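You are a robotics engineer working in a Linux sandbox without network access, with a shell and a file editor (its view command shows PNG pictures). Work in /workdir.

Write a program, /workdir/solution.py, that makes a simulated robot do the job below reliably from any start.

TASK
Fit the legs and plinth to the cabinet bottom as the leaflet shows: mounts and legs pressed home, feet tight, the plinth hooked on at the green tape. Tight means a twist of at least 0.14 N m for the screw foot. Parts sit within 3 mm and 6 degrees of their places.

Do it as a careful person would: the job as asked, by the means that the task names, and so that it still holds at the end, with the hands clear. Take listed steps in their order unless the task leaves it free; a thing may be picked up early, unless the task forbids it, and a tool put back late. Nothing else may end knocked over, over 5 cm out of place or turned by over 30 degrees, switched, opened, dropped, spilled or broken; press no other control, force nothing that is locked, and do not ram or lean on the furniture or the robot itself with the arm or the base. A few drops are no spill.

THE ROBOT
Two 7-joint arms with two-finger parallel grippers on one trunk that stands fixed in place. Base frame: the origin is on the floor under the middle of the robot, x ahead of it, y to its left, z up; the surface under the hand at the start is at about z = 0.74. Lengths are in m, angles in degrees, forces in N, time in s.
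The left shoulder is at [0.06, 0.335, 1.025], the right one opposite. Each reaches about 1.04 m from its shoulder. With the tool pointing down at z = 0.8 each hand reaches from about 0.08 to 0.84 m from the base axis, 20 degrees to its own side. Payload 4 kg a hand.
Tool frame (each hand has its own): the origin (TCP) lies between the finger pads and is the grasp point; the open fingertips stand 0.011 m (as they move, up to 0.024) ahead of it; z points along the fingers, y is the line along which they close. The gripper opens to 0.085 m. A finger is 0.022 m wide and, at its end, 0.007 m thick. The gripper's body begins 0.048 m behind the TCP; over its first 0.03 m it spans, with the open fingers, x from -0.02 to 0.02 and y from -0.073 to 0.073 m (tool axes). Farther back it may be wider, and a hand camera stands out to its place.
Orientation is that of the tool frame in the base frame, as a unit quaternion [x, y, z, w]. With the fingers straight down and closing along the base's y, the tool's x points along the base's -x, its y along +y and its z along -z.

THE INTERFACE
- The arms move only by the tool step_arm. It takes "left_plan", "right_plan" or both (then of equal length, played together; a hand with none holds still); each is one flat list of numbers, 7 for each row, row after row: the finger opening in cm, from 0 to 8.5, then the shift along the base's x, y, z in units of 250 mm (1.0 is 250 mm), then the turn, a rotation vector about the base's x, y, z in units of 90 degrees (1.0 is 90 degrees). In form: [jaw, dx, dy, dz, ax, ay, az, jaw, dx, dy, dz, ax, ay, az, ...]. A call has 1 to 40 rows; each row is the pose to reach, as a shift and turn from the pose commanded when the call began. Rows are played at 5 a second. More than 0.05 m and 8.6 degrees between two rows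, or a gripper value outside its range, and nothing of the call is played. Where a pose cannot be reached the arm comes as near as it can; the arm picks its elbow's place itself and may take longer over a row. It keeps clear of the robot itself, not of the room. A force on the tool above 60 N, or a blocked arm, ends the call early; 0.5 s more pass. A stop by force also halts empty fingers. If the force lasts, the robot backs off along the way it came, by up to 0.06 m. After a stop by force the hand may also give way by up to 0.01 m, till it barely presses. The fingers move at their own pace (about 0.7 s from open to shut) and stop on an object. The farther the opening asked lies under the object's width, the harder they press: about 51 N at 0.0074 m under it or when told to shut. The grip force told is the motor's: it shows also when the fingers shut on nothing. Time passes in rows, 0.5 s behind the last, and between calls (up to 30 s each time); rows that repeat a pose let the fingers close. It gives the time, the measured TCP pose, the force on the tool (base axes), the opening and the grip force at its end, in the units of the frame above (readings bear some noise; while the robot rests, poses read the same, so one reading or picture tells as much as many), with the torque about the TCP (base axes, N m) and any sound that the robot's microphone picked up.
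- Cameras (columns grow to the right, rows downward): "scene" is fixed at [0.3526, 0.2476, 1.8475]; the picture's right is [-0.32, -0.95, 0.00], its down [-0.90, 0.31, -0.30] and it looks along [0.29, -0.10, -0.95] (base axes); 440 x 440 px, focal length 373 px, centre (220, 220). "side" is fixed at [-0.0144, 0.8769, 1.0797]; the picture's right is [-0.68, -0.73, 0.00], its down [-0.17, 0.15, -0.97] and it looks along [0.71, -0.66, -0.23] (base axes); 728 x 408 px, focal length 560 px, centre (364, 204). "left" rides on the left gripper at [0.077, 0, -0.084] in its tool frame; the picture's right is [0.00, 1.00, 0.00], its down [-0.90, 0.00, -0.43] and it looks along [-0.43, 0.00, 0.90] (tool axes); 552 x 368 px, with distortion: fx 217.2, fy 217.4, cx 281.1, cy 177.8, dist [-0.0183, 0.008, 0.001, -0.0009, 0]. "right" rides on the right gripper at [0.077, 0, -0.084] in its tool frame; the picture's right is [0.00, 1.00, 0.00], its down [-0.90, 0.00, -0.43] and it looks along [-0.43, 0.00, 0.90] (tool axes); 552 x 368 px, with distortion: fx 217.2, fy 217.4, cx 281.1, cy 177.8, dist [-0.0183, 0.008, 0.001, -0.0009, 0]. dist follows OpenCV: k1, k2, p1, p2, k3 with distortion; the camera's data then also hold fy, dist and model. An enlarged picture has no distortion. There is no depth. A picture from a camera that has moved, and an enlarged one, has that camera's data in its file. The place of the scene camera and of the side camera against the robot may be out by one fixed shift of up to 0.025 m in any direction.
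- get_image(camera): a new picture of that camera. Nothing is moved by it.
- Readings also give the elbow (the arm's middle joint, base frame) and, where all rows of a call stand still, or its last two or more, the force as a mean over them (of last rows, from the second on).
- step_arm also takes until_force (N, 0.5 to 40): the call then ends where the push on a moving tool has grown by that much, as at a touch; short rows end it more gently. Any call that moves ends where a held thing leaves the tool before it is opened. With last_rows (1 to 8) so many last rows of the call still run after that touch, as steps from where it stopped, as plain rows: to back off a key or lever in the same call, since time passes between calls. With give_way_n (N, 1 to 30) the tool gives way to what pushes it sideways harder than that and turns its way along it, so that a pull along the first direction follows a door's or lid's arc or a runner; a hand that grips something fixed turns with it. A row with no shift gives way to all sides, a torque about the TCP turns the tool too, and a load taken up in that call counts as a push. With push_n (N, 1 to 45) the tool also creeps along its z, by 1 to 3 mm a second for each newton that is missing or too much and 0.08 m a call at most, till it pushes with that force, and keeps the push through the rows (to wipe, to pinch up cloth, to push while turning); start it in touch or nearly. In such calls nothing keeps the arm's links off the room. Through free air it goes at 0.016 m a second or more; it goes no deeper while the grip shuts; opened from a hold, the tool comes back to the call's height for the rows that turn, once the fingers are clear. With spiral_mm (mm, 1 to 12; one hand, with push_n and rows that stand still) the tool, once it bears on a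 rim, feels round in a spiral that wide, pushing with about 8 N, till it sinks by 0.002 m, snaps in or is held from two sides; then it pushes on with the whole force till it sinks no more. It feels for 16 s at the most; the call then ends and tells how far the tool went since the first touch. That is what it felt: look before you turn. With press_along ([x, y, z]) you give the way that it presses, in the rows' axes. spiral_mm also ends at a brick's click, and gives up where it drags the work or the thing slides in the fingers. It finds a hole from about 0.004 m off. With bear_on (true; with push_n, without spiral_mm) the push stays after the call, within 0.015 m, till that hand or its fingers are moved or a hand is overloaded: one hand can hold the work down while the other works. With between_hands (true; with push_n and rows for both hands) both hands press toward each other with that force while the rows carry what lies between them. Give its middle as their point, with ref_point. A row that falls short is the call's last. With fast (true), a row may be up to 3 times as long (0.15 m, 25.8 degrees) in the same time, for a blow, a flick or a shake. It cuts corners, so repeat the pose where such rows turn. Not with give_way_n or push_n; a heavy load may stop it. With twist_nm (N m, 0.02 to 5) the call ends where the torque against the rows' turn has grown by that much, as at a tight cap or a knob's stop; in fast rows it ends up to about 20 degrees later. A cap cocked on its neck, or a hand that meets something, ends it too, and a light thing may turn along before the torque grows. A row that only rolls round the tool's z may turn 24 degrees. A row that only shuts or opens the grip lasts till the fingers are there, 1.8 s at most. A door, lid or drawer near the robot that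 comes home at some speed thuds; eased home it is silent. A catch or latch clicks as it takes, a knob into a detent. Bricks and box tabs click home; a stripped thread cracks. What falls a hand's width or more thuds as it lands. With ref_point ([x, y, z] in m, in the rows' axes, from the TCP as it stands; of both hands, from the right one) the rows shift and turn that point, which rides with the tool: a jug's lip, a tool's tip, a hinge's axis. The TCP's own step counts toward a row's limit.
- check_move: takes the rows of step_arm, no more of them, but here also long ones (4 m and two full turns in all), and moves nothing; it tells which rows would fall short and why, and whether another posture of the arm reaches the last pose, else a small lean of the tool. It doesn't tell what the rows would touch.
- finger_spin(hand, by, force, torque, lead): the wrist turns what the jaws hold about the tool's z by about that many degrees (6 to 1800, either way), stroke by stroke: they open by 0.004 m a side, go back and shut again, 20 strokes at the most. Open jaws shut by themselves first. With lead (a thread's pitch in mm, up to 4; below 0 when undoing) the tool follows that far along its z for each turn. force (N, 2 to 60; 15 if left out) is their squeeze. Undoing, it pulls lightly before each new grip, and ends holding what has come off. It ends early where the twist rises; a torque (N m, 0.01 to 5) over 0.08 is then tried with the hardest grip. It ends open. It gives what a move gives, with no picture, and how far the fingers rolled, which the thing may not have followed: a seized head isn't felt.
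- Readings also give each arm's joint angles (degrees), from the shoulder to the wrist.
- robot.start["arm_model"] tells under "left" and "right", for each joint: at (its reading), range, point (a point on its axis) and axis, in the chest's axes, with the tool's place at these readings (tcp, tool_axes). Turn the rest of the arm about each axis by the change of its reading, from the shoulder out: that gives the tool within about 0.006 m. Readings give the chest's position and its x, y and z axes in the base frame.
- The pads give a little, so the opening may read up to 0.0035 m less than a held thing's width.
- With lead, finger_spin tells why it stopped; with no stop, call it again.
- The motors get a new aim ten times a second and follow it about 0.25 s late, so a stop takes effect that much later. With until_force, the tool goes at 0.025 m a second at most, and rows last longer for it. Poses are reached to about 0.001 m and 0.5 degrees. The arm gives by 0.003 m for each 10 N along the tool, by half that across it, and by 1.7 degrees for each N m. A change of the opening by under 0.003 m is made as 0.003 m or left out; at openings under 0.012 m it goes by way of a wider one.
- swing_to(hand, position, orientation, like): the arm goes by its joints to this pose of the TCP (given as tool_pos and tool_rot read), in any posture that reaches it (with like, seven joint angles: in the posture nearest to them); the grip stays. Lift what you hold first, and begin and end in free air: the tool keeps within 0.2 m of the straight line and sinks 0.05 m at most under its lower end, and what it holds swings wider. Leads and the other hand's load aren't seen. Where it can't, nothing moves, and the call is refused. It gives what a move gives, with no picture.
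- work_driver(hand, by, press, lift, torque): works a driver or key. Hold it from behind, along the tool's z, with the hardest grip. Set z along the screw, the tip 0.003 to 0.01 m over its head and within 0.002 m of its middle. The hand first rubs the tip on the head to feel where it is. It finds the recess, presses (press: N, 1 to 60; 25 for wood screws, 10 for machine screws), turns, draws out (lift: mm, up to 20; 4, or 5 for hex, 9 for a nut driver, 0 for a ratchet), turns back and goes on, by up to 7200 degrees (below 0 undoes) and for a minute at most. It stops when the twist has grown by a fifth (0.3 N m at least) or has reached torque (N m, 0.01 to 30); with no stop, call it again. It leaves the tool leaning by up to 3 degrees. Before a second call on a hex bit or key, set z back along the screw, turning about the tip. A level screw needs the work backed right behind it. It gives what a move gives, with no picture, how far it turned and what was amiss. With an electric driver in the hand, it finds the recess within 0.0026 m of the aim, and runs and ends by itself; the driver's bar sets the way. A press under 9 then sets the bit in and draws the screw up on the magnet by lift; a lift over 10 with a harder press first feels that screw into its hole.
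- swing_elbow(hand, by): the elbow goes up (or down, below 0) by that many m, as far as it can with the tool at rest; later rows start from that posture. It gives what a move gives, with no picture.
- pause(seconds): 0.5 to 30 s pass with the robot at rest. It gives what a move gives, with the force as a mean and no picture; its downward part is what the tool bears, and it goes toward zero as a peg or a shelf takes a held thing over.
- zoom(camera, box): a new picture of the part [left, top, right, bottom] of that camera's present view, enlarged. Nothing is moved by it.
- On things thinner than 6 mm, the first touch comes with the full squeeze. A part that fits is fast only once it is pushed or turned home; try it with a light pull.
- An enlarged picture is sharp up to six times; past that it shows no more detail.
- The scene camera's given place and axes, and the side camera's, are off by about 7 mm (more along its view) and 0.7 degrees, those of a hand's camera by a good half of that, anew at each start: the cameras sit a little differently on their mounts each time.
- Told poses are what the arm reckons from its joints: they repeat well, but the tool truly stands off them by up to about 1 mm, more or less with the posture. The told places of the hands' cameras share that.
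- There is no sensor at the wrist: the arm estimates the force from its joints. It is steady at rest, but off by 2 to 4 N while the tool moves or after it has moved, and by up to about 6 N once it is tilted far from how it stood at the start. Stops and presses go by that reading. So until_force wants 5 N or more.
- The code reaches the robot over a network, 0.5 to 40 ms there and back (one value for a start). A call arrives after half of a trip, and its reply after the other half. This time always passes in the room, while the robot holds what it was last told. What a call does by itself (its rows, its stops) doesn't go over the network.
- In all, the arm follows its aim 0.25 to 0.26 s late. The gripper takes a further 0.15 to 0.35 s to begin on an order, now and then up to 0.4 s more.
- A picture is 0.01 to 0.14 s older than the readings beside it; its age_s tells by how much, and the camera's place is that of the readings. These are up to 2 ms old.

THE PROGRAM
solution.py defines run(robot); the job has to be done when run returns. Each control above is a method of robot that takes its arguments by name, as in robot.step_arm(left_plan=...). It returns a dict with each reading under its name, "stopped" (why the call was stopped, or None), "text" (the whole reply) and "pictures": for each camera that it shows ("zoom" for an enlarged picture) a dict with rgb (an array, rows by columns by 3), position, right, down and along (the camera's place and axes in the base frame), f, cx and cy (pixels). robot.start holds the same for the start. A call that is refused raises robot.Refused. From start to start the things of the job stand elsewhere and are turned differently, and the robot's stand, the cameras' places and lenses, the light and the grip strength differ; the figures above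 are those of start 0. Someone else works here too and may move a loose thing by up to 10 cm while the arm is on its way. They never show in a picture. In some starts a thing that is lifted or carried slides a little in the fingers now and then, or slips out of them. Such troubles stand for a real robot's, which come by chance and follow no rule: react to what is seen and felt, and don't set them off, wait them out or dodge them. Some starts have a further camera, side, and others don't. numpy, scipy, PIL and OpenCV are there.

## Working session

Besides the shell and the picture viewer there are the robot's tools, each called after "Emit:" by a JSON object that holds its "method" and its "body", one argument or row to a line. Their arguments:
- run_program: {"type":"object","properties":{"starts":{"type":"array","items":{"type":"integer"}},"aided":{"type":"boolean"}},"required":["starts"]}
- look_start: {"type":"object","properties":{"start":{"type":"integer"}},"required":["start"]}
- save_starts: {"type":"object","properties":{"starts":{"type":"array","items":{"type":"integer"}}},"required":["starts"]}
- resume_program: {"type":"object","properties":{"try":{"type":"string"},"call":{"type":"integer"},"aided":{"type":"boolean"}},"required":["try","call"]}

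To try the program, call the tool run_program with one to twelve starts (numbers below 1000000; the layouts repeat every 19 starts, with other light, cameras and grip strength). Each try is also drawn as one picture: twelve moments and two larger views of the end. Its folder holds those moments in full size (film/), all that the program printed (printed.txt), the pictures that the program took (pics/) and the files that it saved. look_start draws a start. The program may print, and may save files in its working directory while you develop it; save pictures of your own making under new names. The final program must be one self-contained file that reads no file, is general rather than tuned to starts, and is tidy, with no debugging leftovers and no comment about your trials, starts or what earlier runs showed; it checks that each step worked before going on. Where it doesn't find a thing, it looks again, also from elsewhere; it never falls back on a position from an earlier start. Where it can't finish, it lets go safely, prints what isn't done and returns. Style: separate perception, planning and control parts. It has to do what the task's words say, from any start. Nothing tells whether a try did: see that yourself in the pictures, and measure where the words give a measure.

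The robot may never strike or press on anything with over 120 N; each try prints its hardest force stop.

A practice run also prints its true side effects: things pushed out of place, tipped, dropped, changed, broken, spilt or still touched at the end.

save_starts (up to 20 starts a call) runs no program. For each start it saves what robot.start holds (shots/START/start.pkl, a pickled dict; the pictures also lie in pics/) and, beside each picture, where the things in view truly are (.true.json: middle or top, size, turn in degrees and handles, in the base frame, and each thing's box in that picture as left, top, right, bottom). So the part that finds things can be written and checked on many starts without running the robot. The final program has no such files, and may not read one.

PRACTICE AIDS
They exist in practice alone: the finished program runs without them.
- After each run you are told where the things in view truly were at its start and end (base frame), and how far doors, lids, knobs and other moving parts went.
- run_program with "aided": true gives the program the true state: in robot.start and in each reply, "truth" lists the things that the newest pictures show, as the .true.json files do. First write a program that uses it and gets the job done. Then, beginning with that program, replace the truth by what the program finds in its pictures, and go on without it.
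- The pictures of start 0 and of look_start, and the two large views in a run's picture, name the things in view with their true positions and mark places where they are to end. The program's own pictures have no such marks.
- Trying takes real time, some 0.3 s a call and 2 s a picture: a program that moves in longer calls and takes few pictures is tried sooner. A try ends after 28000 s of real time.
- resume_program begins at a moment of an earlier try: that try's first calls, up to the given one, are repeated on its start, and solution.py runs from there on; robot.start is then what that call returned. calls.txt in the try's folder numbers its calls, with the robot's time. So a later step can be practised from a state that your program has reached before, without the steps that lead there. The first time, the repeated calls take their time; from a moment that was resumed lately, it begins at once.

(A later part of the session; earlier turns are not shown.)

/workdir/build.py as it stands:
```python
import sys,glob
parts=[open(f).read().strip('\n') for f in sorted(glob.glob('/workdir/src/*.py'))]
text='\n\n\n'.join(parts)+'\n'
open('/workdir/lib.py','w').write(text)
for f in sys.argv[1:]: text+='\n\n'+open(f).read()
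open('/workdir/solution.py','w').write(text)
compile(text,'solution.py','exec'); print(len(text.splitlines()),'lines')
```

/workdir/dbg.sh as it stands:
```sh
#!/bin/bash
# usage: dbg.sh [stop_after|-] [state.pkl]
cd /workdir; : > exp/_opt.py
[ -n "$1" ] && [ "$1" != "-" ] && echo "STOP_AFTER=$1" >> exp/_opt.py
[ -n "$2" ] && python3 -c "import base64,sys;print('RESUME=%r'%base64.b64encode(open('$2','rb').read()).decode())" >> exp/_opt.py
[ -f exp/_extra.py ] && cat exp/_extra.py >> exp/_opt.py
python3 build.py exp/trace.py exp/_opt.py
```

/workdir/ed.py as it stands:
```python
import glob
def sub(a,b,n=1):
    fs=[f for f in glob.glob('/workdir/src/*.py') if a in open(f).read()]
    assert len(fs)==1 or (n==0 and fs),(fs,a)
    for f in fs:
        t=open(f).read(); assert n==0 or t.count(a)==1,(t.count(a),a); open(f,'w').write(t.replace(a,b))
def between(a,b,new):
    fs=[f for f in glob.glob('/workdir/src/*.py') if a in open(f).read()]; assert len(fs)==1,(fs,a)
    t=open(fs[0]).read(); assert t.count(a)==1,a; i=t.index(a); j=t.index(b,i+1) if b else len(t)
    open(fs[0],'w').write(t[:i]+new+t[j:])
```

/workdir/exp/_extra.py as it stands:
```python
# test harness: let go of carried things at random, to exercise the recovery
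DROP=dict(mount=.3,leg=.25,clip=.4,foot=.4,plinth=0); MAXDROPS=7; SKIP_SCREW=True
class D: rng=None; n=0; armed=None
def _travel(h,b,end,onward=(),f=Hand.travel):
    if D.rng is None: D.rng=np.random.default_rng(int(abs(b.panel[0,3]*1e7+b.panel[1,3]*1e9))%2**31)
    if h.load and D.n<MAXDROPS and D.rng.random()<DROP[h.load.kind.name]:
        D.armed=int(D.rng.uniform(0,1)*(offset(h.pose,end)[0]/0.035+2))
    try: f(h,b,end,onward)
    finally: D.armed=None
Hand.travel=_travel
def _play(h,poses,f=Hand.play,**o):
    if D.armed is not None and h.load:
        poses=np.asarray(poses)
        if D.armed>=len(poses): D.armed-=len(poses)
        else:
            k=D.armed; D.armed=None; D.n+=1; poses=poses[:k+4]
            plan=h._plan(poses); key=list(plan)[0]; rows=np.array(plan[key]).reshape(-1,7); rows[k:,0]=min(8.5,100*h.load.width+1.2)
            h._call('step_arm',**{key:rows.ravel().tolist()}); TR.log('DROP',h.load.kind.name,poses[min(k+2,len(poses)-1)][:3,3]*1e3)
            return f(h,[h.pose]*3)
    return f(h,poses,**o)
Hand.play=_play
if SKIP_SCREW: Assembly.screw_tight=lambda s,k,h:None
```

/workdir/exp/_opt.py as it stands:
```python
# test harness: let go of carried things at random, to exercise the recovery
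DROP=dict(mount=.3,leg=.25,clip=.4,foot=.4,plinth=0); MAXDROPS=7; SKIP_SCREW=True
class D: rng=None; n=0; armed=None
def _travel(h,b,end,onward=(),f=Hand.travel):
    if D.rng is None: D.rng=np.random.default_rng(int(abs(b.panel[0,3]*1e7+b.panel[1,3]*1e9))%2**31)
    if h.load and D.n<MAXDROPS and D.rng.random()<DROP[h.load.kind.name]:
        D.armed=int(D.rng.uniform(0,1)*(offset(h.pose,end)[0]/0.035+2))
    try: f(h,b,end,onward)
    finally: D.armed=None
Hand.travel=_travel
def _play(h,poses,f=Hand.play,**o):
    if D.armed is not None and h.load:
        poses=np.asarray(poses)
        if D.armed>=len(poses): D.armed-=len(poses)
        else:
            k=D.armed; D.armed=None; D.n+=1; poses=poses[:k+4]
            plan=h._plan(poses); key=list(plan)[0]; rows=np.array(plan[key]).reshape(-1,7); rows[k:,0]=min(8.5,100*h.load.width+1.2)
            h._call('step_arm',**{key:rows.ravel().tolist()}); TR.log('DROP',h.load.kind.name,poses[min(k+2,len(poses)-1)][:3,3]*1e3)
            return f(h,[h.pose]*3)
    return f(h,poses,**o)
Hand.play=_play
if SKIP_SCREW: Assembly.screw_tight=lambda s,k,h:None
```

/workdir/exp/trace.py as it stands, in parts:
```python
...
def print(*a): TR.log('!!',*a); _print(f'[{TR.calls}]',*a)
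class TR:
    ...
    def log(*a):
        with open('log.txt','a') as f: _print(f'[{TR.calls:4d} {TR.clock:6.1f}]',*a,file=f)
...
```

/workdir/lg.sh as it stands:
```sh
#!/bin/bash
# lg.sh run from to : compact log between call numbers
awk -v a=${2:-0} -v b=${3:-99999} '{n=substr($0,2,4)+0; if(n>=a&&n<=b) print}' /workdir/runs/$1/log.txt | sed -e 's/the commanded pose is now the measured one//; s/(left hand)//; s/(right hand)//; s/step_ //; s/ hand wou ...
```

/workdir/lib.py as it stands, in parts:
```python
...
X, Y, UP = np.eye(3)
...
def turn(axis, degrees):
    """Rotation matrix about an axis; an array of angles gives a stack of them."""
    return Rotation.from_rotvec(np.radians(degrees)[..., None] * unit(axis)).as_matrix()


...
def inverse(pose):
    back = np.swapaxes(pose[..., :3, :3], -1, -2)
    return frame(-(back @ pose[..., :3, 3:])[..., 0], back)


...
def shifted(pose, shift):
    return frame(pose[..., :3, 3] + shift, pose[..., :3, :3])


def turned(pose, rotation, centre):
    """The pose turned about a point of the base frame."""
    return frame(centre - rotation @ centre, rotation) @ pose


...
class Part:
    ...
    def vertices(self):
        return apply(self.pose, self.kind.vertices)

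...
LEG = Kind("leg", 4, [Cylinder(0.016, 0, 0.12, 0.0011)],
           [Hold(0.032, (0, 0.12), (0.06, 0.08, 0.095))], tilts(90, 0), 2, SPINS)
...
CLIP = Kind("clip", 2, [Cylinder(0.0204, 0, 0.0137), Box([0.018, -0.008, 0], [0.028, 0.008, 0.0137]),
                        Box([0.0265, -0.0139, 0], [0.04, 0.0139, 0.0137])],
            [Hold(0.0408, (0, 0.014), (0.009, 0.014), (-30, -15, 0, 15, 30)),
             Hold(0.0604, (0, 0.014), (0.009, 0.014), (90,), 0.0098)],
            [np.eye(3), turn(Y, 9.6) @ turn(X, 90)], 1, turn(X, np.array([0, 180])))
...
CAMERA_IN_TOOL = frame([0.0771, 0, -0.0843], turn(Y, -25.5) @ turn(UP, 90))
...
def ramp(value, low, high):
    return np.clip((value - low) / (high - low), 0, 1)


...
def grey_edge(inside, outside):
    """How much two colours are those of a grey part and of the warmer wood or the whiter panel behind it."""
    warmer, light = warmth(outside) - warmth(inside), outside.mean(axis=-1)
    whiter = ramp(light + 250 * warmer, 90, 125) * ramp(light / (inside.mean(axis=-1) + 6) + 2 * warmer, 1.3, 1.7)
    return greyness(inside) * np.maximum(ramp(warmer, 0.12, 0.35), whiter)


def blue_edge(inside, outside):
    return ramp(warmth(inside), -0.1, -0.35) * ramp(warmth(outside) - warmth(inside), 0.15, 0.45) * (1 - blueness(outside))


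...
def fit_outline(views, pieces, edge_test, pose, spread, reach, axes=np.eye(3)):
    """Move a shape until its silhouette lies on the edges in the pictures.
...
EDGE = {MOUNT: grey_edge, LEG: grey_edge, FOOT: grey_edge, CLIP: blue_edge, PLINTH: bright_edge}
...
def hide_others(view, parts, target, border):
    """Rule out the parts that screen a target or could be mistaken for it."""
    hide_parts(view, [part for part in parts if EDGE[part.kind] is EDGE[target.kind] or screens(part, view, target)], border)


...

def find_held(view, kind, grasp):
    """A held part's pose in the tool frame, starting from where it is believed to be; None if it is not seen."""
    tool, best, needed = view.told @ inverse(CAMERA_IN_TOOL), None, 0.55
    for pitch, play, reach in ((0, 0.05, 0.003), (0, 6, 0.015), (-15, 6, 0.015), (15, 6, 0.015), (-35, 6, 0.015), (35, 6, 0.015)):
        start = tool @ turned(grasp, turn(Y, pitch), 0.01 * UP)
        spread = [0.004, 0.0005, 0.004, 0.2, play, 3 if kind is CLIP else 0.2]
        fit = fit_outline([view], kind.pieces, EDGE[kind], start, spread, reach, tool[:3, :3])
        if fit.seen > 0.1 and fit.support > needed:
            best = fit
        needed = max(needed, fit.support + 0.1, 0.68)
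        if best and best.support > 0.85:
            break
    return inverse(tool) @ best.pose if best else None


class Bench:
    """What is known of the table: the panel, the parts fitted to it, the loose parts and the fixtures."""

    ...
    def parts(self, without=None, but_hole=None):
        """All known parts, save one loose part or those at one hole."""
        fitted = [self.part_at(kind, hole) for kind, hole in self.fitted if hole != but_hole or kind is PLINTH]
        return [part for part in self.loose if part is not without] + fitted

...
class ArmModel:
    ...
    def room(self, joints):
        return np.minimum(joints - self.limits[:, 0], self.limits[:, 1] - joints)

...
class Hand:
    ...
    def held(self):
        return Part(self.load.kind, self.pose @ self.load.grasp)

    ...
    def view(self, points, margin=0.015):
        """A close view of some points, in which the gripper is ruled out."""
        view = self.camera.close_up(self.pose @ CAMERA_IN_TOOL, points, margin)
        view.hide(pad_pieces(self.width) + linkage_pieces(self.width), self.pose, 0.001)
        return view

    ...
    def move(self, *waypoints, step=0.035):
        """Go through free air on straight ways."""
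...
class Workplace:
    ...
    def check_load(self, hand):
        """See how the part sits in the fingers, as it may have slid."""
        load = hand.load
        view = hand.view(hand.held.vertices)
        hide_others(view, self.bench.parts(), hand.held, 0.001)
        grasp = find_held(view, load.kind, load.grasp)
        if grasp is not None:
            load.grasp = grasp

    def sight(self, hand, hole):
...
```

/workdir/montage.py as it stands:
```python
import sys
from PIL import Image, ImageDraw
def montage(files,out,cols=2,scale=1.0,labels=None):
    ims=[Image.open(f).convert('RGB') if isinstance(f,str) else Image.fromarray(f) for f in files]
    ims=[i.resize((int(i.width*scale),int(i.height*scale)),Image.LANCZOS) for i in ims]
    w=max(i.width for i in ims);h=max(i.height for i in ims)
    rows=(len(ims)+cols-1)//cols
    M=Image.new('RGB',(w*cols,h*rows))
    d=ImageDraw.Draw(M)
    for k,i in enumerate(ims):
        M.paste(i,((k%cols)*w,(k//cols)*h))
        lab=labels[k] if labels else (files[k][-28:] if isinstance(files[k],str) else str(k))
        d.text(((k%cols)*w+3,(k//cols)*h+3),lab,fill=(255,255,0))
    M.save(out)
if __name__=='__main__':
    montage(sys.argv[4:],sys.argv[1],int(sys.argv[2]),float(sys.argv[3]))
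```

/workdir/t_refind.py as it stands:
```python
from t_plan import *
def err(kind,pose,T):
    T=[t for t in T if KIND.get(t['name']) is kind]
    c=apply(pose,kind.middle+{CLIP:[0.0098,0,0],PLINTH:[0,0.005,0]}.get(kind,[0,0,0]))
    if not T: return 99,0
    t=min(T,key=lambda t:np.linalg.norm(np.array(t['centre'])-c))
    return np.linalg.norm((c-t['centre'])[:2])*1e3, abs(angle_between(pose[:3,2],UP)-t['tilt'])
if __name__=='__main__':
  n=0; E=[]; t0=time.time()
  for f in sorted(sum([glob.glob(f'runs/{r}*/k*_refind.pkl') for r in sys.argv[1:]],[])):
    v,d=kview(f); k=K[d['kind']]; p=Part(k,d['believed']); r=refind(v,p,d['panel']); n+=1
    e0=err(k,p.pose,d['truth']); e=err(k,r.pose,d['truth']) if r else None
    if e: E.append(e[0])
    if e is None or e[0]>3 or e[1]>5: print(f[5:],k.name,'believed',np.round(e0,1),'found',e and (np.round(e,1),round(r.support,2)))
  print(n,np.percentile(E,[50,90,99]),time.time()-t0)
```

```bash
cd /workdir && W=190 ./lg.sh 028_start62 795 842 | grep -v check:; echo; W=190 ./lg.sh 028_start74 890 1030 | grep -v check:; echo; W=190 ./lg.sh 028_start78 122 140
```

```text
[ 797 1167.9] sight 1 True [ 0.8 -0.9 -0. ] panel err [-0.4 -0.1 0. ] yaw -0.44/0.0
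[ 798 1167.9] seated clip off [0. 0. 0.2] turn -0.1 err [ 0.3 -0.5 0.1] tilt 0.0/0 yaw -90.5/-90.0
[ 798 1167.9] === clip 0 attempt 0
[ 806 1175.0] survey panel err [-0.3 0.5 0. ] yaw -0.44/0.0 loose p c f f f f missing [0, 0, 0, 0, 0] leaflet True rack True
[ 806 1175.0] plan clip [ 780.6 -268.3 746.8] R cost 5.2 lean 15 w 0.0408 final False cpu 0.8
[ 812 1186.2] refind clip sup 1.13 moved [ 0.7 -0.5 0.4] err [-0. -0.5 0.3] tilt 0.0/0 yaw 7.3/7.0
[ 820 1198.9] held clip shift [ 0.6 -0.5 0.7] turn [0.2 0. 3.8] err [ 0.7 0.5 -0. ] tilt 0.6/1 yaw 41.2/41.0 | before err [0.5 1.5 0.7] tilt 0.3/1 yaw 44.9/41.0
[ 823 1202.9] r {} [580.2 115.9 782.5] F [-1.1, 1.9, -0.9] M [-0.15, -0.05, -0.14] w 0.0496 | in row 1 : the force on the tool passed its limit at 60 N (the readings are from after the stop)
[ 824 1205.3] plan clip [584.7 117.1 764.9] L cost 1.5 lean 45 w 0.0408 final True cpu 0.1
[ 832 1223.3] refind clip sup 1.20 moved [-2.1 -2.3 -0.3] err [-0.4 -2.4 -0.5] tilt 0.0/0 yaw 44.5/45.0
[ 838 1232.8] DROP clip [574.7 79.2 939.5]
[ 839 1234.5] !! Trouble: the clip slipped out of the fingers.
[ 841 1238.3] === clip 0 attempt 1

[ 892 1275.0] refind foot sup 0.93 moved [-2.5 2. -0.1] err [-0.7 -0.6 -0. ] tilt 90.0/90 yaw 44.8/135.0
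[ 900 1287.2] held foot shift [ 0.5 -0. 0.8] turn [-0. 0. -0.] err [ 0.3 -0.4 0.3] tilt 0.3/0 yaw -116.9/37.0 | before err [-0.4 0.2 0.3] tilt 0.3/0 yaw -117.3/37.0
[ 901 1287.2] sight 0 False [0. 0. 0.] panel err [-0.2 -0. -0.1] yaw 0.42/0.0
[ 913 1304.0] held foot shift [-2.3 0. 1.8] turn [-0. 0. -0.] err [-0.2 0.2 0.4] tilt 0.3/2 yaw -69.3/34.0 | before err [-0.5 0.5 3.4] tilt 0.3/2 yaw -69.5/34.0
[ 914 1304.0] sight 0 False [0. 0. 0.] panel err [-0.2 -0. -0.1] yaw 0.42/0.0
[ 918 1310.9] === foot 2 attempt 0
[ 926 1318.8] survey panel err [-0.2 -0.1 -0.1] yaw 0.43/0.0 loose f p missing [0, 0, 0, 0, 0] leaflet True rack True
[ 926 1318.8] plan foot [724.4 22.2 774.8] R cost 4.8 lean 45 w 0.041 final False cpu 2.9
[ 932 1333.5] refind foot sup 1.19 moved [-1.2 0.9 0.7] err [-0.8 1.1 1.5] tilt 179.6/180 yaw -104.9/113.0
[ 940 1346.0] held foot shift [-1.2 0.4 2.7] turn [-0.1 -0. 0.1] err [ 0.6 -0.3 -0.4] tilt 90.0/90 yaw 44.6/-47.0 | before err [-1.1 -0.1 2.1] tilt 90.0/90 yaw 44.7/-47.0
[ 944 1352.5] plan foot [565.8 110.3 786.1] L cost 1.5 lean 30 w 0.0564 final True cpu 0.2
[ 952 1369.2] refind foot sup 0.95 moved [ 0.4 -1.8 0. ] err [ 0.2 -0.4 0.1] tilt 90.0/90 yaw 43.3/-47.0
[ 961 1385.0] held foot None | before err [-0.9 -1.9 4. ] tilt 0.3/2 yaw -90.1/87.0
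[ 962 1385.0] sight 2 True [-0.2 -1.1 0. ] panel err [-0.5 -1.2 -0.1] yaw 0.43/0.0
[ 964 1389.1] l {'until_force': 7} [551.6 271.5 907.6] F [1.1, 1.4, -0.4] M [-0.35, -0.02, 0.05] w 0.0548 | in row 6 : the force on the tool changed by as much as was asked; the commanded po
[ 965 1406.3] l {'push_n': 10, 'spiral_mm': 3} [553.6 274.6 906.5] F [2.5, 3.9, 6.9] M [-0.35, -0.14, -0.13] w 0.0548 | | the left tool went since the first touch: [0.0019, 0.0029, -0.0009] 
[ 966 1407.5] l {'until_force': 7} [553.3 274.7 906.5] F [2.4, 2.1, -0.3] M [-0.34, -0.02, -0.13] w 0.0548 | in row 2 : the force on the tool changed by as much as was asked; the commanded p
[ 967 1415.0] l {'push_n': 10, 'spiral_mm': 3} [552.9 275.3 906.3] F [1.6, 3.3, -0.5] M [-0.12, 0.26, -0.15] w 0.0548 | in row 5 : it sank and bears again, or is held from two sides; | the l
[ 971 1418.6] held foot None | before err [-0.6 -2.3 2.9] tilt 0.1/1 yaw 38.1/86.0
[ 972 1418.6] sight 2 True [ 0.5 4.1 -0. ] panel err [ 1. -0.1 -0.1] yaw 0.43/0.0
[ 974 1422.7] l {'until_force': 7} [551.8 275.2 906.7] F [1.3, 0.8, -0.2] M [-0.29, 0.1, -0.03] w 0.0548 | in row 6 : the force on the tool changed by as much as was asked; the commanded pos
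[ 975 1439.8] l {'push_n': 10, 'spiral_mm': 5} [553.9 268.9 906.4] F [3.7, 8.6, 6.8] M [-0.11, 0.22, -0.18] w 0.0548 | | the left tool went since the first touch: [0.0019, -0.0062, 0.0] 
[ 976 1440.9] l {'until_force': 7} [554. 269.2 906.4] F [2.2, 1.1, 0.4] M [-0.18, 0.14, -0.15] w 0.0548 | in row 2 : the force on the tool changed by as much as was asked; the commanded pose
[ 977 1458.1] l {'push_n': 10, 'spiral_mm': 5} [559.9 273.2 906.5] F [3.6, 0.6, 6.5] M [-0.27, 0.08, -0.12] w 0.0548 | | the left tool went since the first touch: [0.0058, 0.0039, 0.0] 
[ 982 1462.4] held foot None | before err [-0.6 -2.5 3.7] tilt 0.4/0 yaw -93.8/87.0
[ 983 1462.4] sight 2 True [ 5.6 -1.7 0. ] panel err [ 4.6 1.2 -0.1] yaw 0.43/-1.0
[ 985 1466.5] l {'until_force': 7} [557.4 273.3 906.2] F [1.5, 1.0, -0.8] M [-0.38, 0.11, -0.08] w 0.0548 | in row 6 : the force on the tool changed by as much as was asked; the commanded po
[ 986 1483.6] l {'push_n': 10, 'spiral_mm': 5} [558.7 270.9 906.3] F [1.5, 10.0, 6.3] M [-0.48, 0.23, -0.09] w 0.0548 | | the left tool went since the first touch: [0.001, -0.0022, 0.0] 
[ 987 1484.8] l {'until_force': 7} [558.8 271.3 906.3] F [2.0, 2.1, 0.4] M [-0.55, 0.13, -0.25] w 0.0548 | in row 2 : the force on the tool changed by as much as was asked; the commanded pos
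[ 988 1501.9] l {'push_n': 10, 'spiral_mm': 5} [561.9 274.7 906.4] F [5.8, 8.8, 9.1] M [-0.48, 0.25, -0.1] w 0.0548 | | the left tool went since the first touch: [0.003, 0.0033, 0.0] 
[ 990 1504.2] !! Trouble: the foot does not go on.
[ 994 1510.5] held foot shift [ 3.8 0. -0.7] turn [ 0. 0. -0.] err [ 0.4 -0. 0.9] tilt 70.1/70 yaw 135.2/-14.0 | before err [-2.2 2.5 -0.5] tilt 70.1/70 yaw 135.1/-14.0
[ 996 1514.5] l {'until_force': 6} [632.8 61.5 794.3] F [1.5, -0.6, 1.0] M [0.02, 0.15, 0.03] w 0.0548 | in row 10 : the force on the tool changed by as much as was asked; the commanded pose
[1000 1521.3] === foot 2 attempt 1
[1008 1528.5] survey panel err [ 0.4 -0.5 -0.1] yaw -1.82/-2.0 loose p f missing [0, 0, 0, 0, 0] leaflet True rack True
[1008 1528.5] plan foot [643. 51.7 782.5] R cost 0.6 lean 40 w 0.0564 final True cpu 0.2
[1014 1542.7] refind foot sup 0.87 moved [-14.8 13.7 3.3] err [-14.8 13.4 2.8] tilt 90.0/72 yaw -39.9/-13.0

[ 128 196.1] held mount shift [ 0.6 -0.3 -0.5] turn [-0. -0. 0.] err [0.5 0.3 1.6] tilt 0.2/0 yaw 134.6/-17.0 | before err [ 0.4 -0.4 1.2] tilt 0.2/0 yaw 134.7/-17.0
[ 129 196.1] sight 0 True [-0.5 0.2 -0. ] panel err [-1. -0.3 -0.3] yaw -1.82/-2.0
[ 131 200.0] l {'until_force': 7} [561.1 118.8 789.8] F [1.5, 1.5, -1.0] M [-0.22, 0.17, 0.15] w 0.0404 | in row 5 : the force on the tool changed by as much as was asked; the commanded pose
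[ 132 202.5] l {'push_n': 45} [561.4 119.1 785.8] F [-1.7, 1.7, 2.7] M [-0.04, 0.11, 0.19] w 0.0404 | in row 10 : the force on the tool passed its limit at 60 N (the readings are from after 
[ 135 206.2] === mount 2 attempt 0
```

```bash
cd /workdir && W=190 ./lg.sh 028_start74 1014 1075 | grep -v check: | cut -c1-170; d=runs/028_start74; python3 montage.py view/a.jpg 3 1 $d/v0900_held.jpg $d/v0901_sight.jpg $d/v0961_held.jpg $d/v0971_held.jpg $d/v0994_held.jpg $d/v1014_refind.jpg
```

```text
[1014 1542.7] refind foot sup 0.87 moved [-14.8 13.7 3.3] err [-14.8 13.4 2.8] tilt 90.0/72 yaw -39.9/-13.0
[1031 1567.1] TUMBLED foot 3 sup 1.09 moved [-0.5 -0.1 1. ] err [-0.6 -0.3 0.5] tilt 71.6/72 yaw 134.8/-13.0 cpu 2.1
[1031 1567.1] plan foot [642.4 51.7 783.5] L cost 0.6 lean 27 w 0.0564 final True cpu 0.2
[1036 1575.6] refind foot sup 1.20 moved [ 0.4 0.3 -0.4] err [-0.1 -0.1 0.1] tilt 71.6/72 yaw 134.7/-13.0
[1044 1587.4] held foot None | before err [ 0.5 0.3 -0.4] tilt 0.4/1 yaw -64.4/67.0
[1045 1587.4] sight 2 True [-0. 0.1 -0. ] panel err [ 0.4 -0.4 -0.1] yaw -1.82/-2.0
[1049 1594.8] === plinth 0 attempt 0
[1057 1601.3] survey panel err [ 0.5 -0.4 -0.1] yaw -1.85/-2.0 loose p missing [0, 0, 0, 0, 0] leaflet True rack True
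[1062 1610.0] sight 1 True [ 0.3 -0.3 -0. ] panel err [ 0.8 -0.7 -0.1] yaw -1.85/-2.0
[1063 1610.0] seated clip off [0. 0. 0.] turn -3.5 err [ 0.9 -1.1 -0.2] tilt 0.0/0 yaw -95.3/-95.0
[1067 1613.0] sight 0 True [ 0.1 0.2 -0. ] panel err [ 0.9 -0.5 -0.1] yaw -1.85/-2.0
[1068 1613.0] seated clip off [0. 0. 0.2] turn 5.9 err [-0.4 -0.5 -0.1] tilt 0.0/0 yaw -86.0/-86.0
[1068 1613.0] plan clip [547.9 -42.7 792.9] R cost 2.0 lean 45 w 0.0408 final True cpu 0.1
```

View /workdir/view/a.jpg

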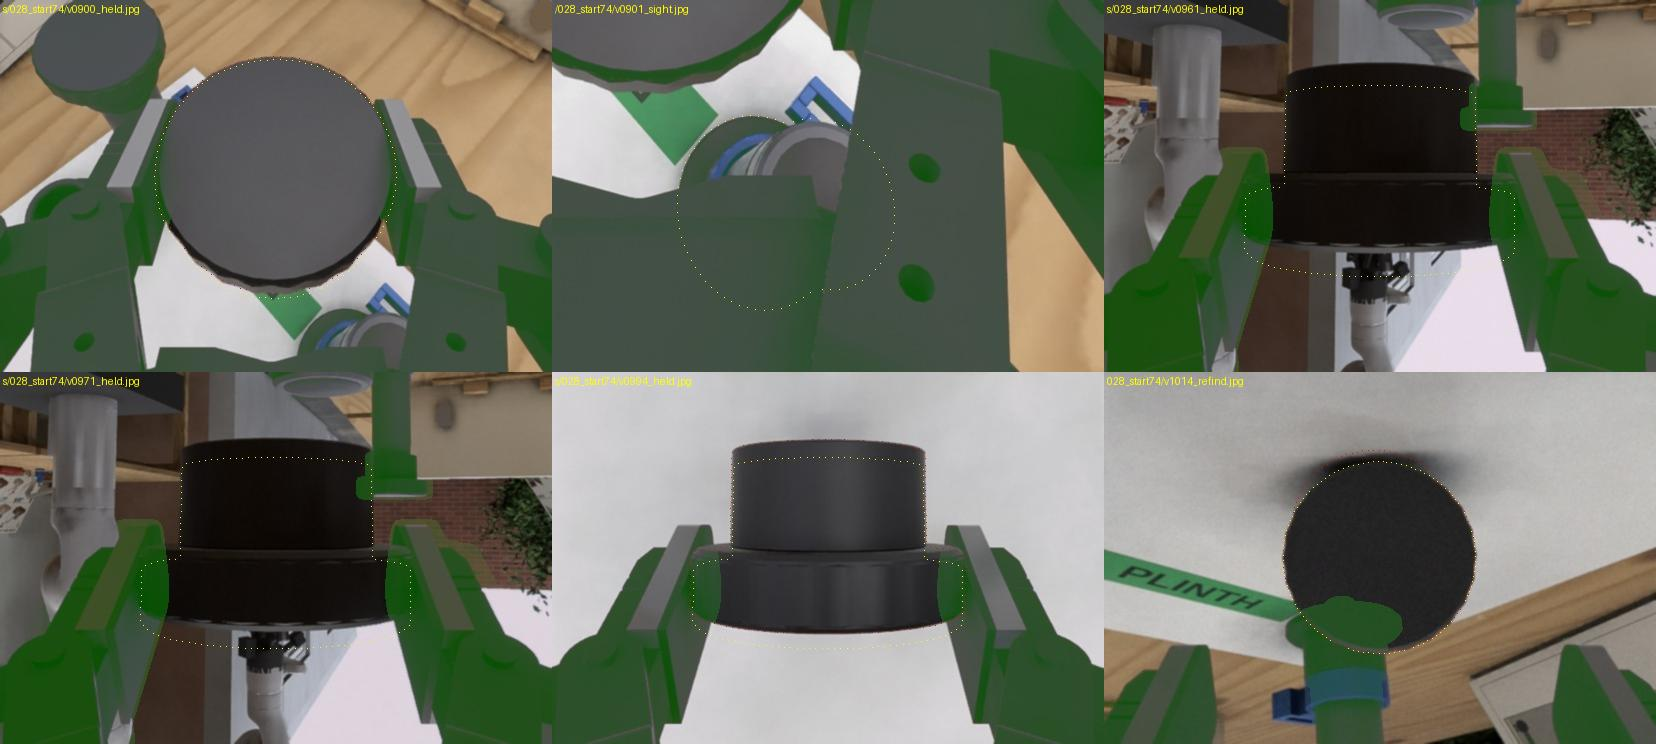

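```bash
cd /workdir && python3 - <<'E'
import glob,re,numpy as np
from collections import defaultdict
S=defaultdict(list)
for f in sorted(glob.glob('runs/02[3568]_start*/log.txt')):
    for l in open(f):
        m=re.search(r'\] +held (\w+) (.*)\| before err \[(.*?)\]',l)
        if not m: continue
        b=np.linalg.norm([float(x) for x in m[3].split()]); a=re.search(r'err \[(.*?)\]',m[2])
        a=np.linalg.norm([float(x) for x in a[1].split()]) if a else None
        S[m[1]].append((a,b))
        if a is None or a>2.8: print(f[5:16],l[1:5],m[1],a and round(a,1),'before',round(b,1))
for k,v in S.items(): print(k,len(v),'after %.2f'%np.median([a for a,b in v if a is not None]),'before %.2f'%np.median([b for a,b in v]),'before>3',sum(b>3 for a,b in v))
E
```

```text
023_start43  194 leg 3.0 before 1.5
023_start43  881 plinth 3.5 before 1.0
023_start48  267 leg 3.6 before 3.3
023_start48  302 leg 3.6 before 2.6
023_start48  320 leg 2.9 before 1.6
023_start49  313 leg 3.3 before 1.5
023_start50  877 plinth 3.7 before 1.6
025_start60  311 leg 2.9 before 0.6
025_start60  598 clip 242.0 before 240.0
025_start61  260 mount None before 2.6
025_start61  466 leg 9.2 before 1.4
025_start61  475 leg 11.5 before 9.6
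025_start61  484 leg 11.8 before 11.4
025_start61  493 leg 10.4 before 11.5
025_start63  492 foot None before 0.9
025_start65  296 mount 2.8 before 2.0
025_start66  196 leg 3.6 before 1.4
025_start66  286 leg 2.9 before 2.9
025_start66  484 clip 3.7 before 1.9
026_start48  251 leg 3.0 before 2.8
026_start48  321 leg 2.9 before 1.8
026_start48  339 leg 2.9 before 1.2
026_start67  229 leg 3.3 before 3.0
026_start67  541 foot 4.3 before 1.7
026_start68  355 leg None before 1.4
026_start68  947 plinth 2.8 before 1.5
026_start69  106 mount 3.3 before 3.2
026_start72  288 leg None before 0.7
026_start72  938 plinth None before 0.5
028_start62  484 leg None before 55.0
028_start62  915 clip 3.2 before 1.8
028_start73  711 foot 3.1 before 1.5
028_start73  818 foot 3.0 before 0.5
028_start74  720 clip 5.1 before 2.6
028_start74  961 foot None before 4.5
028_start74  971 foot None before 3.7
028_start74  982 foot None before 4.5
028_start74 1044 foot None before 0.7
028_start75  421 leg 21.2 before 1.5
028_start77  746 foot 5.6 before 6.2
mount 165 after 1.32 before 1.17 before>3 6
leg 214 after 1.62 before 1.44 before>3 9
clip 76 after 0.91 before 1.20 before>3 4
foot 151 after 0.83 before 1.04 before>3 8
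plinth 27 after 1.55 before 1.11 before>3 1
```

```bash
cd /workdir && W=190 ./lg.sh 028_start75 405 470 | grep -v check: | cut -c1-190; echo; W=190 ./lg.sh 028_start62 455 497 | grep -v check: | cut -c1-190;  python3 montage.py view/a.jpg 3 1 runs/028_start75/v0421_held.jpg runs/028_start62/v0484_held.jpg runs/028_start74/v0720_held.jpg runs/026_start67/v0541_held.jpg runs/026_start72/v0938_held.jpg runs/026_start72/v0288_held.jpg
```

```text
[ 406 559.4] refind leg sup 1.16 moved [-0.8 -0.5 -0.1] err [-0.1 -0. -0.3] tilt 90.0/90 yaw 81.9/82.0
[ 407 559.4] seam 11.3 err [-0.1 -0. -0.3] tilt 90.0/90 yaw 81.9/82.0
[ 408 559.4] seam 1.6 err [-0.1 -0. -0.3] tilt 90.0/90 yaw -98.1/82.0
[ 408 559.4] plan leg [594.9 605. 755.7] L cost 2.1 lean 31 w 0.032 final True cpu 0.3
[ 413 566.0] refind leg sup 1.13 moved [ 0. 0.1 -0.1] err [-0.1 0.1 -0.4] tilt 90.0/90 yaw 81.7/82.0
[ 421 580.0] held leg shift [ 3.5 -2.4 -20.6] turn [ 0.2 5.8 -0.4] err [ 1.2 19.2 8.8] tilt 5.9/0 yaw -97.7/88.0 | before err [-0.3 -0.4 1.4] tilt 0.1/0 yaw -145.0/88.0
[ 422 580.0] sight 2 True [-0.1 0.7 0. ] panel err [-0.1 0.1 -0.2] yaw -1.70/-2.0
[ 424 583.0] l {'until_force': 7} [557.8 316.8 853.9] F [-1.6, 0.4, 1.2] M [0.33, 0.1, 0.31] w 0.0316 | in row 3 : the force on the tool changed by as much as was asked; the commanded pose n
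[ 425 600.1] l {'push_n': 10, 'spiral_mm': 3} [561.5 317.9 854.1] F [-2.8, 4.4, 8.1] M [0.13, 0.31, 0.3] w 0.0316 | | the left tool went since the first touch: [0.0036, 0.0008, -0.0001] 
[ 429 603.9] DROP leg [596.6 356.2 876.3]
[ 430 605.6] !! Trouble: the leg slipped out of the fingers.
[ 432 609.3] === leg 2 attempt 1
[ 440 618.1] survey panel err [ 0. -0.6 -0.2] yaw -1.70/-2.0 loose p c c f f f f l missing [0, 0, 0, 0, 0] leaflet True rack True
[ 453 633.8] TUMBLED leg 3 sup 1.09 moved [-0.7 0.1 -1.1] err [ 0.3 -0.8 -0.3] tilt 91.5/91 yaw 77.4/175.0 cpu 1.5
[ 457 639.5] refind leg sup 1.14 moved [-0.1 0.2 -0.1] err [ 0.3 -0.6 -0.4] tilt 91.5/91 yaw 77.5/175.0
[ 458 639.5] seam 11.1 err [ 0.3 -0.6 -0.4] tilt 91.5/91 yaw 77.5/175.0
[ 459 639.5] seam 1.0 err [ 0.3 -0.6 -0.4] tilt 88.5/91 yaw -102.5/175.0
[ 459 639.5] plan leg [609.3 414.4 772.6] L cost 1.6 lean 47 w 0.032 final True cpu 0.5
[ 464 646.5] refind leg sup 1.12 moved [ 0.1 -0.2 0.2] err [ 0.3 -0.8 -0.2] tilt 91.5/91 yaw 77.5/175.0

[ 457 636.8] === leg 1 attempt 0
[ 465 647.2] survey panel err [-0.3 -0.2 0. ] yaw -0.38/0.0 loose p c c f f f f l l l l missing [0, 0, 0, 0, 0] leaflet True rack True
[ 470 656.1] refind leg sup 1.16 moved [ 1. -1.1 -0.3] err [ 1.2 -1.6 -0.2] tilt 90.0/90 yaw 34.1/34.0
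[ 471 656.1] seam 7.0 err [ 1.2 -1.6 -0.2] tilt 90.0/90 yaw 34.1/34.0
[ 472 656.1] seam 1.4 err [ 1.2 -1.6 -0.2] tilt 90.0/90 yaw -145.9/34.0
[ 472 656.1] plan leg [523.2 528.4 755.8] L cost 2.9 lean 30 w 0.032 final True cpu 0.3
[ 476 660.9] refind leg sup 1.18 moved [-0.7 0.7 -0.3] err [ 0.5 -0.9 -0.5] tilt 90.0/90 yaw 33.9/34.0
[ 484 675.0] held leg None | before err [ -2.3 -13.7 53.2] tilt 0.4/5 yaw 97.6/93.0
[ 485 675.0] sight 1 False [0. 0. 0.] panel err [-0.3 -0.2 0. ] yaw -0.38/0.0
[ 496 693.3] DROP leg [740.8 93. 902.3]
[ 497 695.8] !! Trouble: the leg slipped out of the fingers.
```

View /workdir/view/a.jpg

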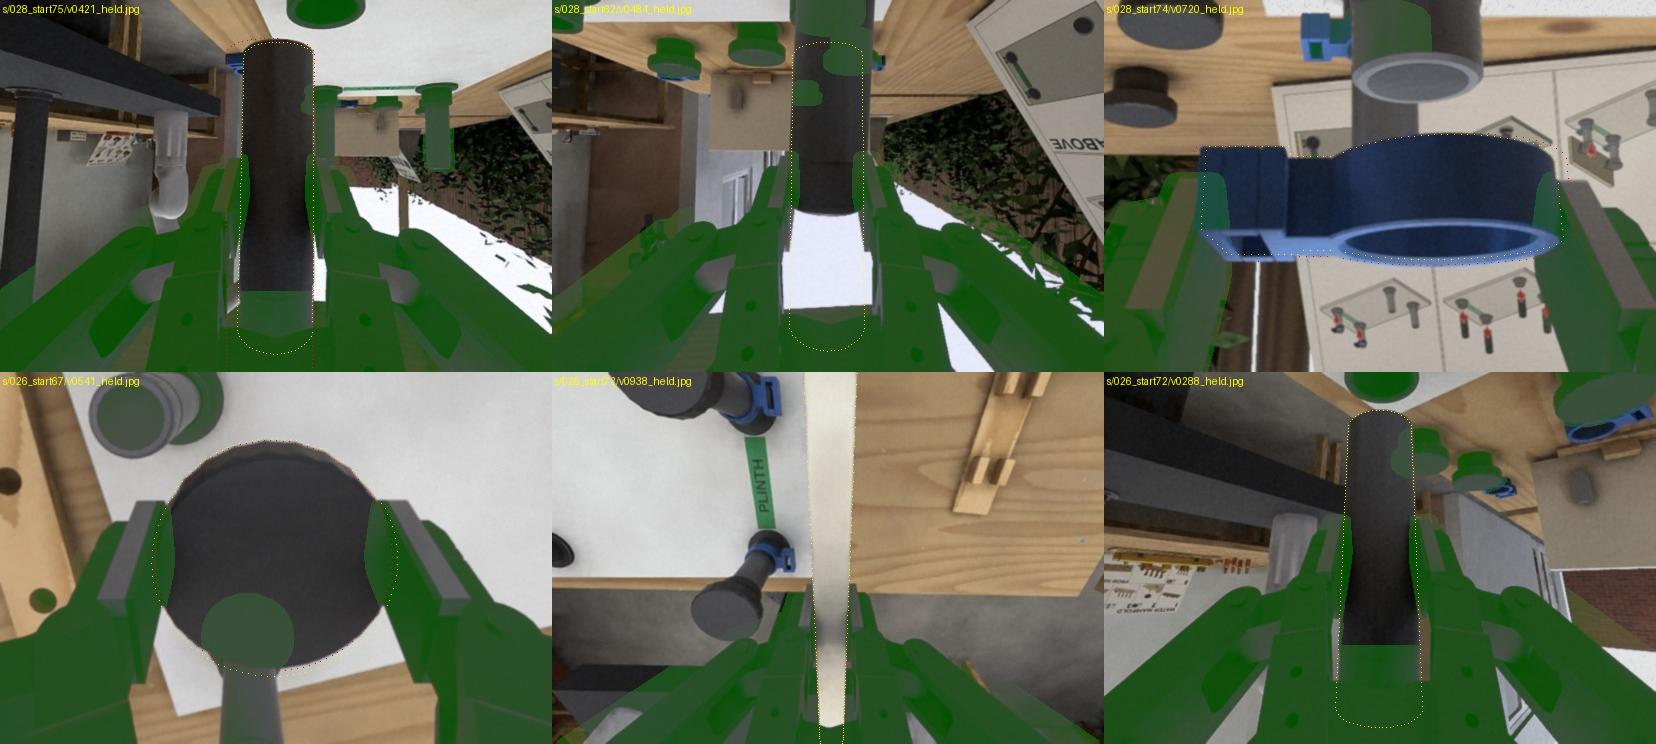

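```bash
cd /workdir && cat t_held.py; ls runs/0{18,23,25,26,28}_start*/k*_held.pkl | wc -l
```

```text
from t_refind import *
import lib_old
def both(name,kn,v,*a):
    return globals()[name](v,K[kn],*a), getattr(lib_old,name)(v,{k.name:k for k in lib_old.KINDS}[kn],*a)
E=[]
for f in sorted(sum([glob.glob(f'runs/{r}*/k*_held.pkl') for r in sys.argv[1:]],[])):
    v,d=kview(f); k=K[d['kind']]; tool=v.told@inverse(CAMERA_IN_TOOL)
    rs=both('find_held',k.name,v,d['believed'])
    e=[err(k,tool@r,d['truth']) if r is not None else (np.nan,np.nan) for r in (*rs,d['believed'])]; E.append(np.ravel(e))
    if not (e[0][0]<2.5 and e[0][1]<2): print(f[5:],k.name,np.round(e,1).ravel())
print(len(E),np.nanpercentile(E,[50,90,99],axis=0),np.isnan(E).sum(0))
824
```

```bash
cd /workdir && grep -n "def err" -A14 t_refind.py; cp lib.py lib_old.py; cat > e.py <<'E'
from ed import *
between('def find_held(view, kind, grasp):',None,'''def find_held(view, kind, grasp):
    """A held part's pose in the tool frame, where it is believed to be or has slid to; None if it is not seen."""
    tool, best, needed = view.told @ inverse(CAMERA_IN_TOOL), None, 0.55
    downward = -UP + tool[2, 1] * tool[:3, 1]
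    slides = [(0, 0), (-15, 0), (15, 0), (-35, 0), (35, 0)] + [(0, drop) for drop in (0.02, 0.04, 0.06) if kind is LEG]
    edge_test = dark_edge if EDGE[kind] is grey_edge else EDGE[kind]
    for pitch, drop, play, reach in [(0, 0, 0.05, 0.003)] + [(*slide, 6, 0.015) for slide in slides]:
        start = shifted(tool @ turned(grasp, turn(Y, pitch), 0.01 * UP), drop * downward)
        spread = [0.004, 0.0005, 0.004, 0.2, play, 3 if kind is CLIP else 0.2]
        fit = fit_outline([view], kind.pieces, edge_test, start, spread, reach, tool[:3, :3])
        if fit.seen > 0.1 and fit.support > needed:
            best = fit
        needed = max(needed, fit.support + 0.1, 0.68)
        if best and best.support > 0.85:
            break
    return inverse(tool) @ best.pose if best else None
''')
sub('''def blue_edge(''','''def dark_edge(inside, outside):
    """Like grey_edge, for a part that may also be seen against the dim room."""
    dark = ramp(inside.mean(axis=-1), 90, 60) * ramp(inside[..., 0] - inside[..., 2], 22, 12)
    return np.maximum(grey_edge(inside, outside), 0.6 * dark * ramp(outside.mean(axis=-1) / (inside.mean(axis=-1) + 6), 1.1, 1.5))


def blue_edge(''')
E
python3 e.py; python3 build.py; time OMP_NUM_THREADS=1 python3 t_held.py 018 023 025 026 028 > d1.txt; tail -5 d1.txt; python3 - <<'E'
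import re,numpy as np
for l in open('/workdir/d1.txt'):
    m=re.search(r'pkl (\w+) \[(.*)\]',l)
    if m:
        v=[float(x) for x in m[2].split()]
        if not(v[0]<3.6 and v[1]<3) or abs(v[0]-v[2])>1 or np.isnan(v[2]): print(l.strip())
E
```

```text
2:def err(kind,pose,T):
3-    T=[t for t in T if KIND.get(t['name']) is kind]
4-    c=apply(pose,kind.middle+{CLIP:[0.0098,0,0],PLINTH:[0,0.005,0]}.get(kind,[0,0,0]))
5-    if not T: return 99,0
6-    t=min(T,key=lambda t:np.linalg.norm(np.array(t['centre'])-c))
7-    return np.linalg.norm((c-t['centre'])[:2])*1e3, abs(angle_between(pose[:3,2],UP)-t['tilt'])
8-if __name__=='__main__':
9-  n=0; E=[]; t0=time.time()
10-  for f in sorted(sum([glob.glob(f'runs/{r}*/k*_refind.pkl') for r in sys.argv[1:]],[])):
11-    v,d=kview(f); k=K[d['kind']]; p=Part(k,d['believed']); r=refind(v,p,d['panel']); n+=1
12-    e0=err(k,p.pose,d['truth']); e=err(k,r.pose,d['truth']) if r else None
13-    if e: E.append(e[0])
14-    if e is None or e[0]>3 or e[1]>5: print(f[5:],k.name,'believed',np.round(e0,1),'found',e and (np.round(e,1),round(r.support,2)))
15-  print(n,np.percentile(E,[50,90,99]),time.time()-t0)
2216 lines
028_start77/k0729_held.pkl foot [0.3 4.1 0.3 4.1 0.8 4.1]
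028_start77/k0746_held.pkl foot [ 3.7 18.1  3.7 18.1  3.6 18.8]
824 [[0.8  0.27 0.79 0.27 0.88 0.25]
 [1.9  0.81 1.88 0.81 1.79 0.8 ]
 [3.63 6.67 3.67 6.68 3.54 6.84]] [ 5  5 18 18  0  0]
018_start10/k0945_held.pkl plinth [nan nan nan nan 0.7 0.1]
018_start11/k0278_held.pkl leg [nan nan nan nan 1.3 0.3]
018_start12/k0072_held.pkl mount [0.9 6.7 1.  6.7 1.2 6.7]
018_start8/k0128_held.pkl mount [2.8 0.1 1.4 0.1 2.4 0.1]
018_start8/k0318_held.pkl leg [4.4 0.8 4.3 0.8 3.8 0.9]
018_start8/k0351_held.pkl leg [4.  0.  4.  0.  3.8 0. ]
023_start41/k0158_held.pkl mount [0.1 4.9 0.1 4.9 0.9 4.9]
023_start43/k0316_held.pkl leg [0.8 3.1 0.7 3.1 0.7 3.1]
023_start44/k0360_held.pkl clip [0.2 3.7 0.2 3.7 1.4 3.7]
023_start49/k0313_held.pkl leg [nan nan nan nan 1.5 0.2]
023_start50/k0072_held.pkl mount [0.5 6.8 0.5 6.8 1.  6.8]
025_start58/k0667_held.pkl clip [  0.7 179.6   0.7 179.6   1.1 179.7]
025_start58/k0684_held.pkl clip [  0.7 179.6   0.7 179.6   0.4 179.6]
025_start60/k0598_held.pkl clip [206.7 161.5 206.7 161.5 206.4 161.6]
025_start60/k0631_held.pkl clip [  1.2 179.9   1.2 179.9   0.4 179.8]
025_start61/k0475_held.pkl leg [8.9 6.6 9.  6.6 7.  6.6]
025_start61/k0484_held.pkl leg [9.5 6.9 9.5 6.9 9.3 6.9]
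025_start61/k0493_held.pkl leg [8.9 4.8 8.9 4.8 9.8 4.7]
025_start62/k1172_held.pkl clip [  1.4 179.9   1.4 179.9   1.2 179.9]
025_start66/k0484_held.pkl clip [3.7 0.9 3.7 0.9 1.9 0.9]
026_start67/k0541_held.pkl foot [2.5 5.7 2.5 5.7 1.6 5.7]
026_start68/k0355_held.pkl leg [nan nan nan nan 1.1 0.3]
026_start70/k0070_held.pkl mount [0.7 4.1 0.7 4.1 4.  2.9]
026_start70/k0310_held.pkl leg [1.8 3.6 1.9 3.6 2.3 3.7]
026_start72/k0352_held.pkl clip [0.8 3.5 0.8 3.5 2.  3.8]
026_start72/k0938_held.pkl plinth [nan nan nan nan 0.5 0.2]
028_start62/k0484_held.pkl leg [ 2.5  3.   nan  nan 13.9  4.6]
028_start74/k0720_held.pkl clip [5.  1.4 5.  1.4 2.4 1.5]
028_start77/k0729_held.pkl foot [0.3 4.1 0.3 4.1 0.8 4.1]
028_start77/k0746_held.pkl foot [ 3.7 18.1  3.7 18.1  3.6 18.8]
real	0m25.891s
user	0m23.765s
sys	0m0.459s
```

```bash
cd /workdir && cat > e.py <<'E'
from ed import *
sub('''        """See how the part sits in the fingers, as it may have slid."""
        load = hand.load
        view = hand.view(hand.held.vertices)
        hide_others(view, self.bench.parts(), hand.held, 0.001)
        grasp = find_held(view, load.kind, load.grasp)
        if grasp is not None:
            load.grasp = grasp
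''','''        """See how the part sits in the fingers, as it may have slid; if it hangs lower, the hand rises by as much."""
        load, believed = hand.load, hand.held
        view = hand.view(believed.vertices)
        hide_others(view, self.bench.parts(), believed, 0.001)
        grasp = find_held(view, load.kind, load.grasp)
        if grasp is not None:
            load.grasp = grasp
        sag = believed.vertices[:, 2].min() - hand.held.vertices[:, 2].min()
        if sag > 0.008:
            hand.move(shifted(hand.pose, sag * UP), step=0.012)
''')
E
python3 e.py; rm -f exp/_extra.py; ./dbg.sh
```

```text
2374 lines
```

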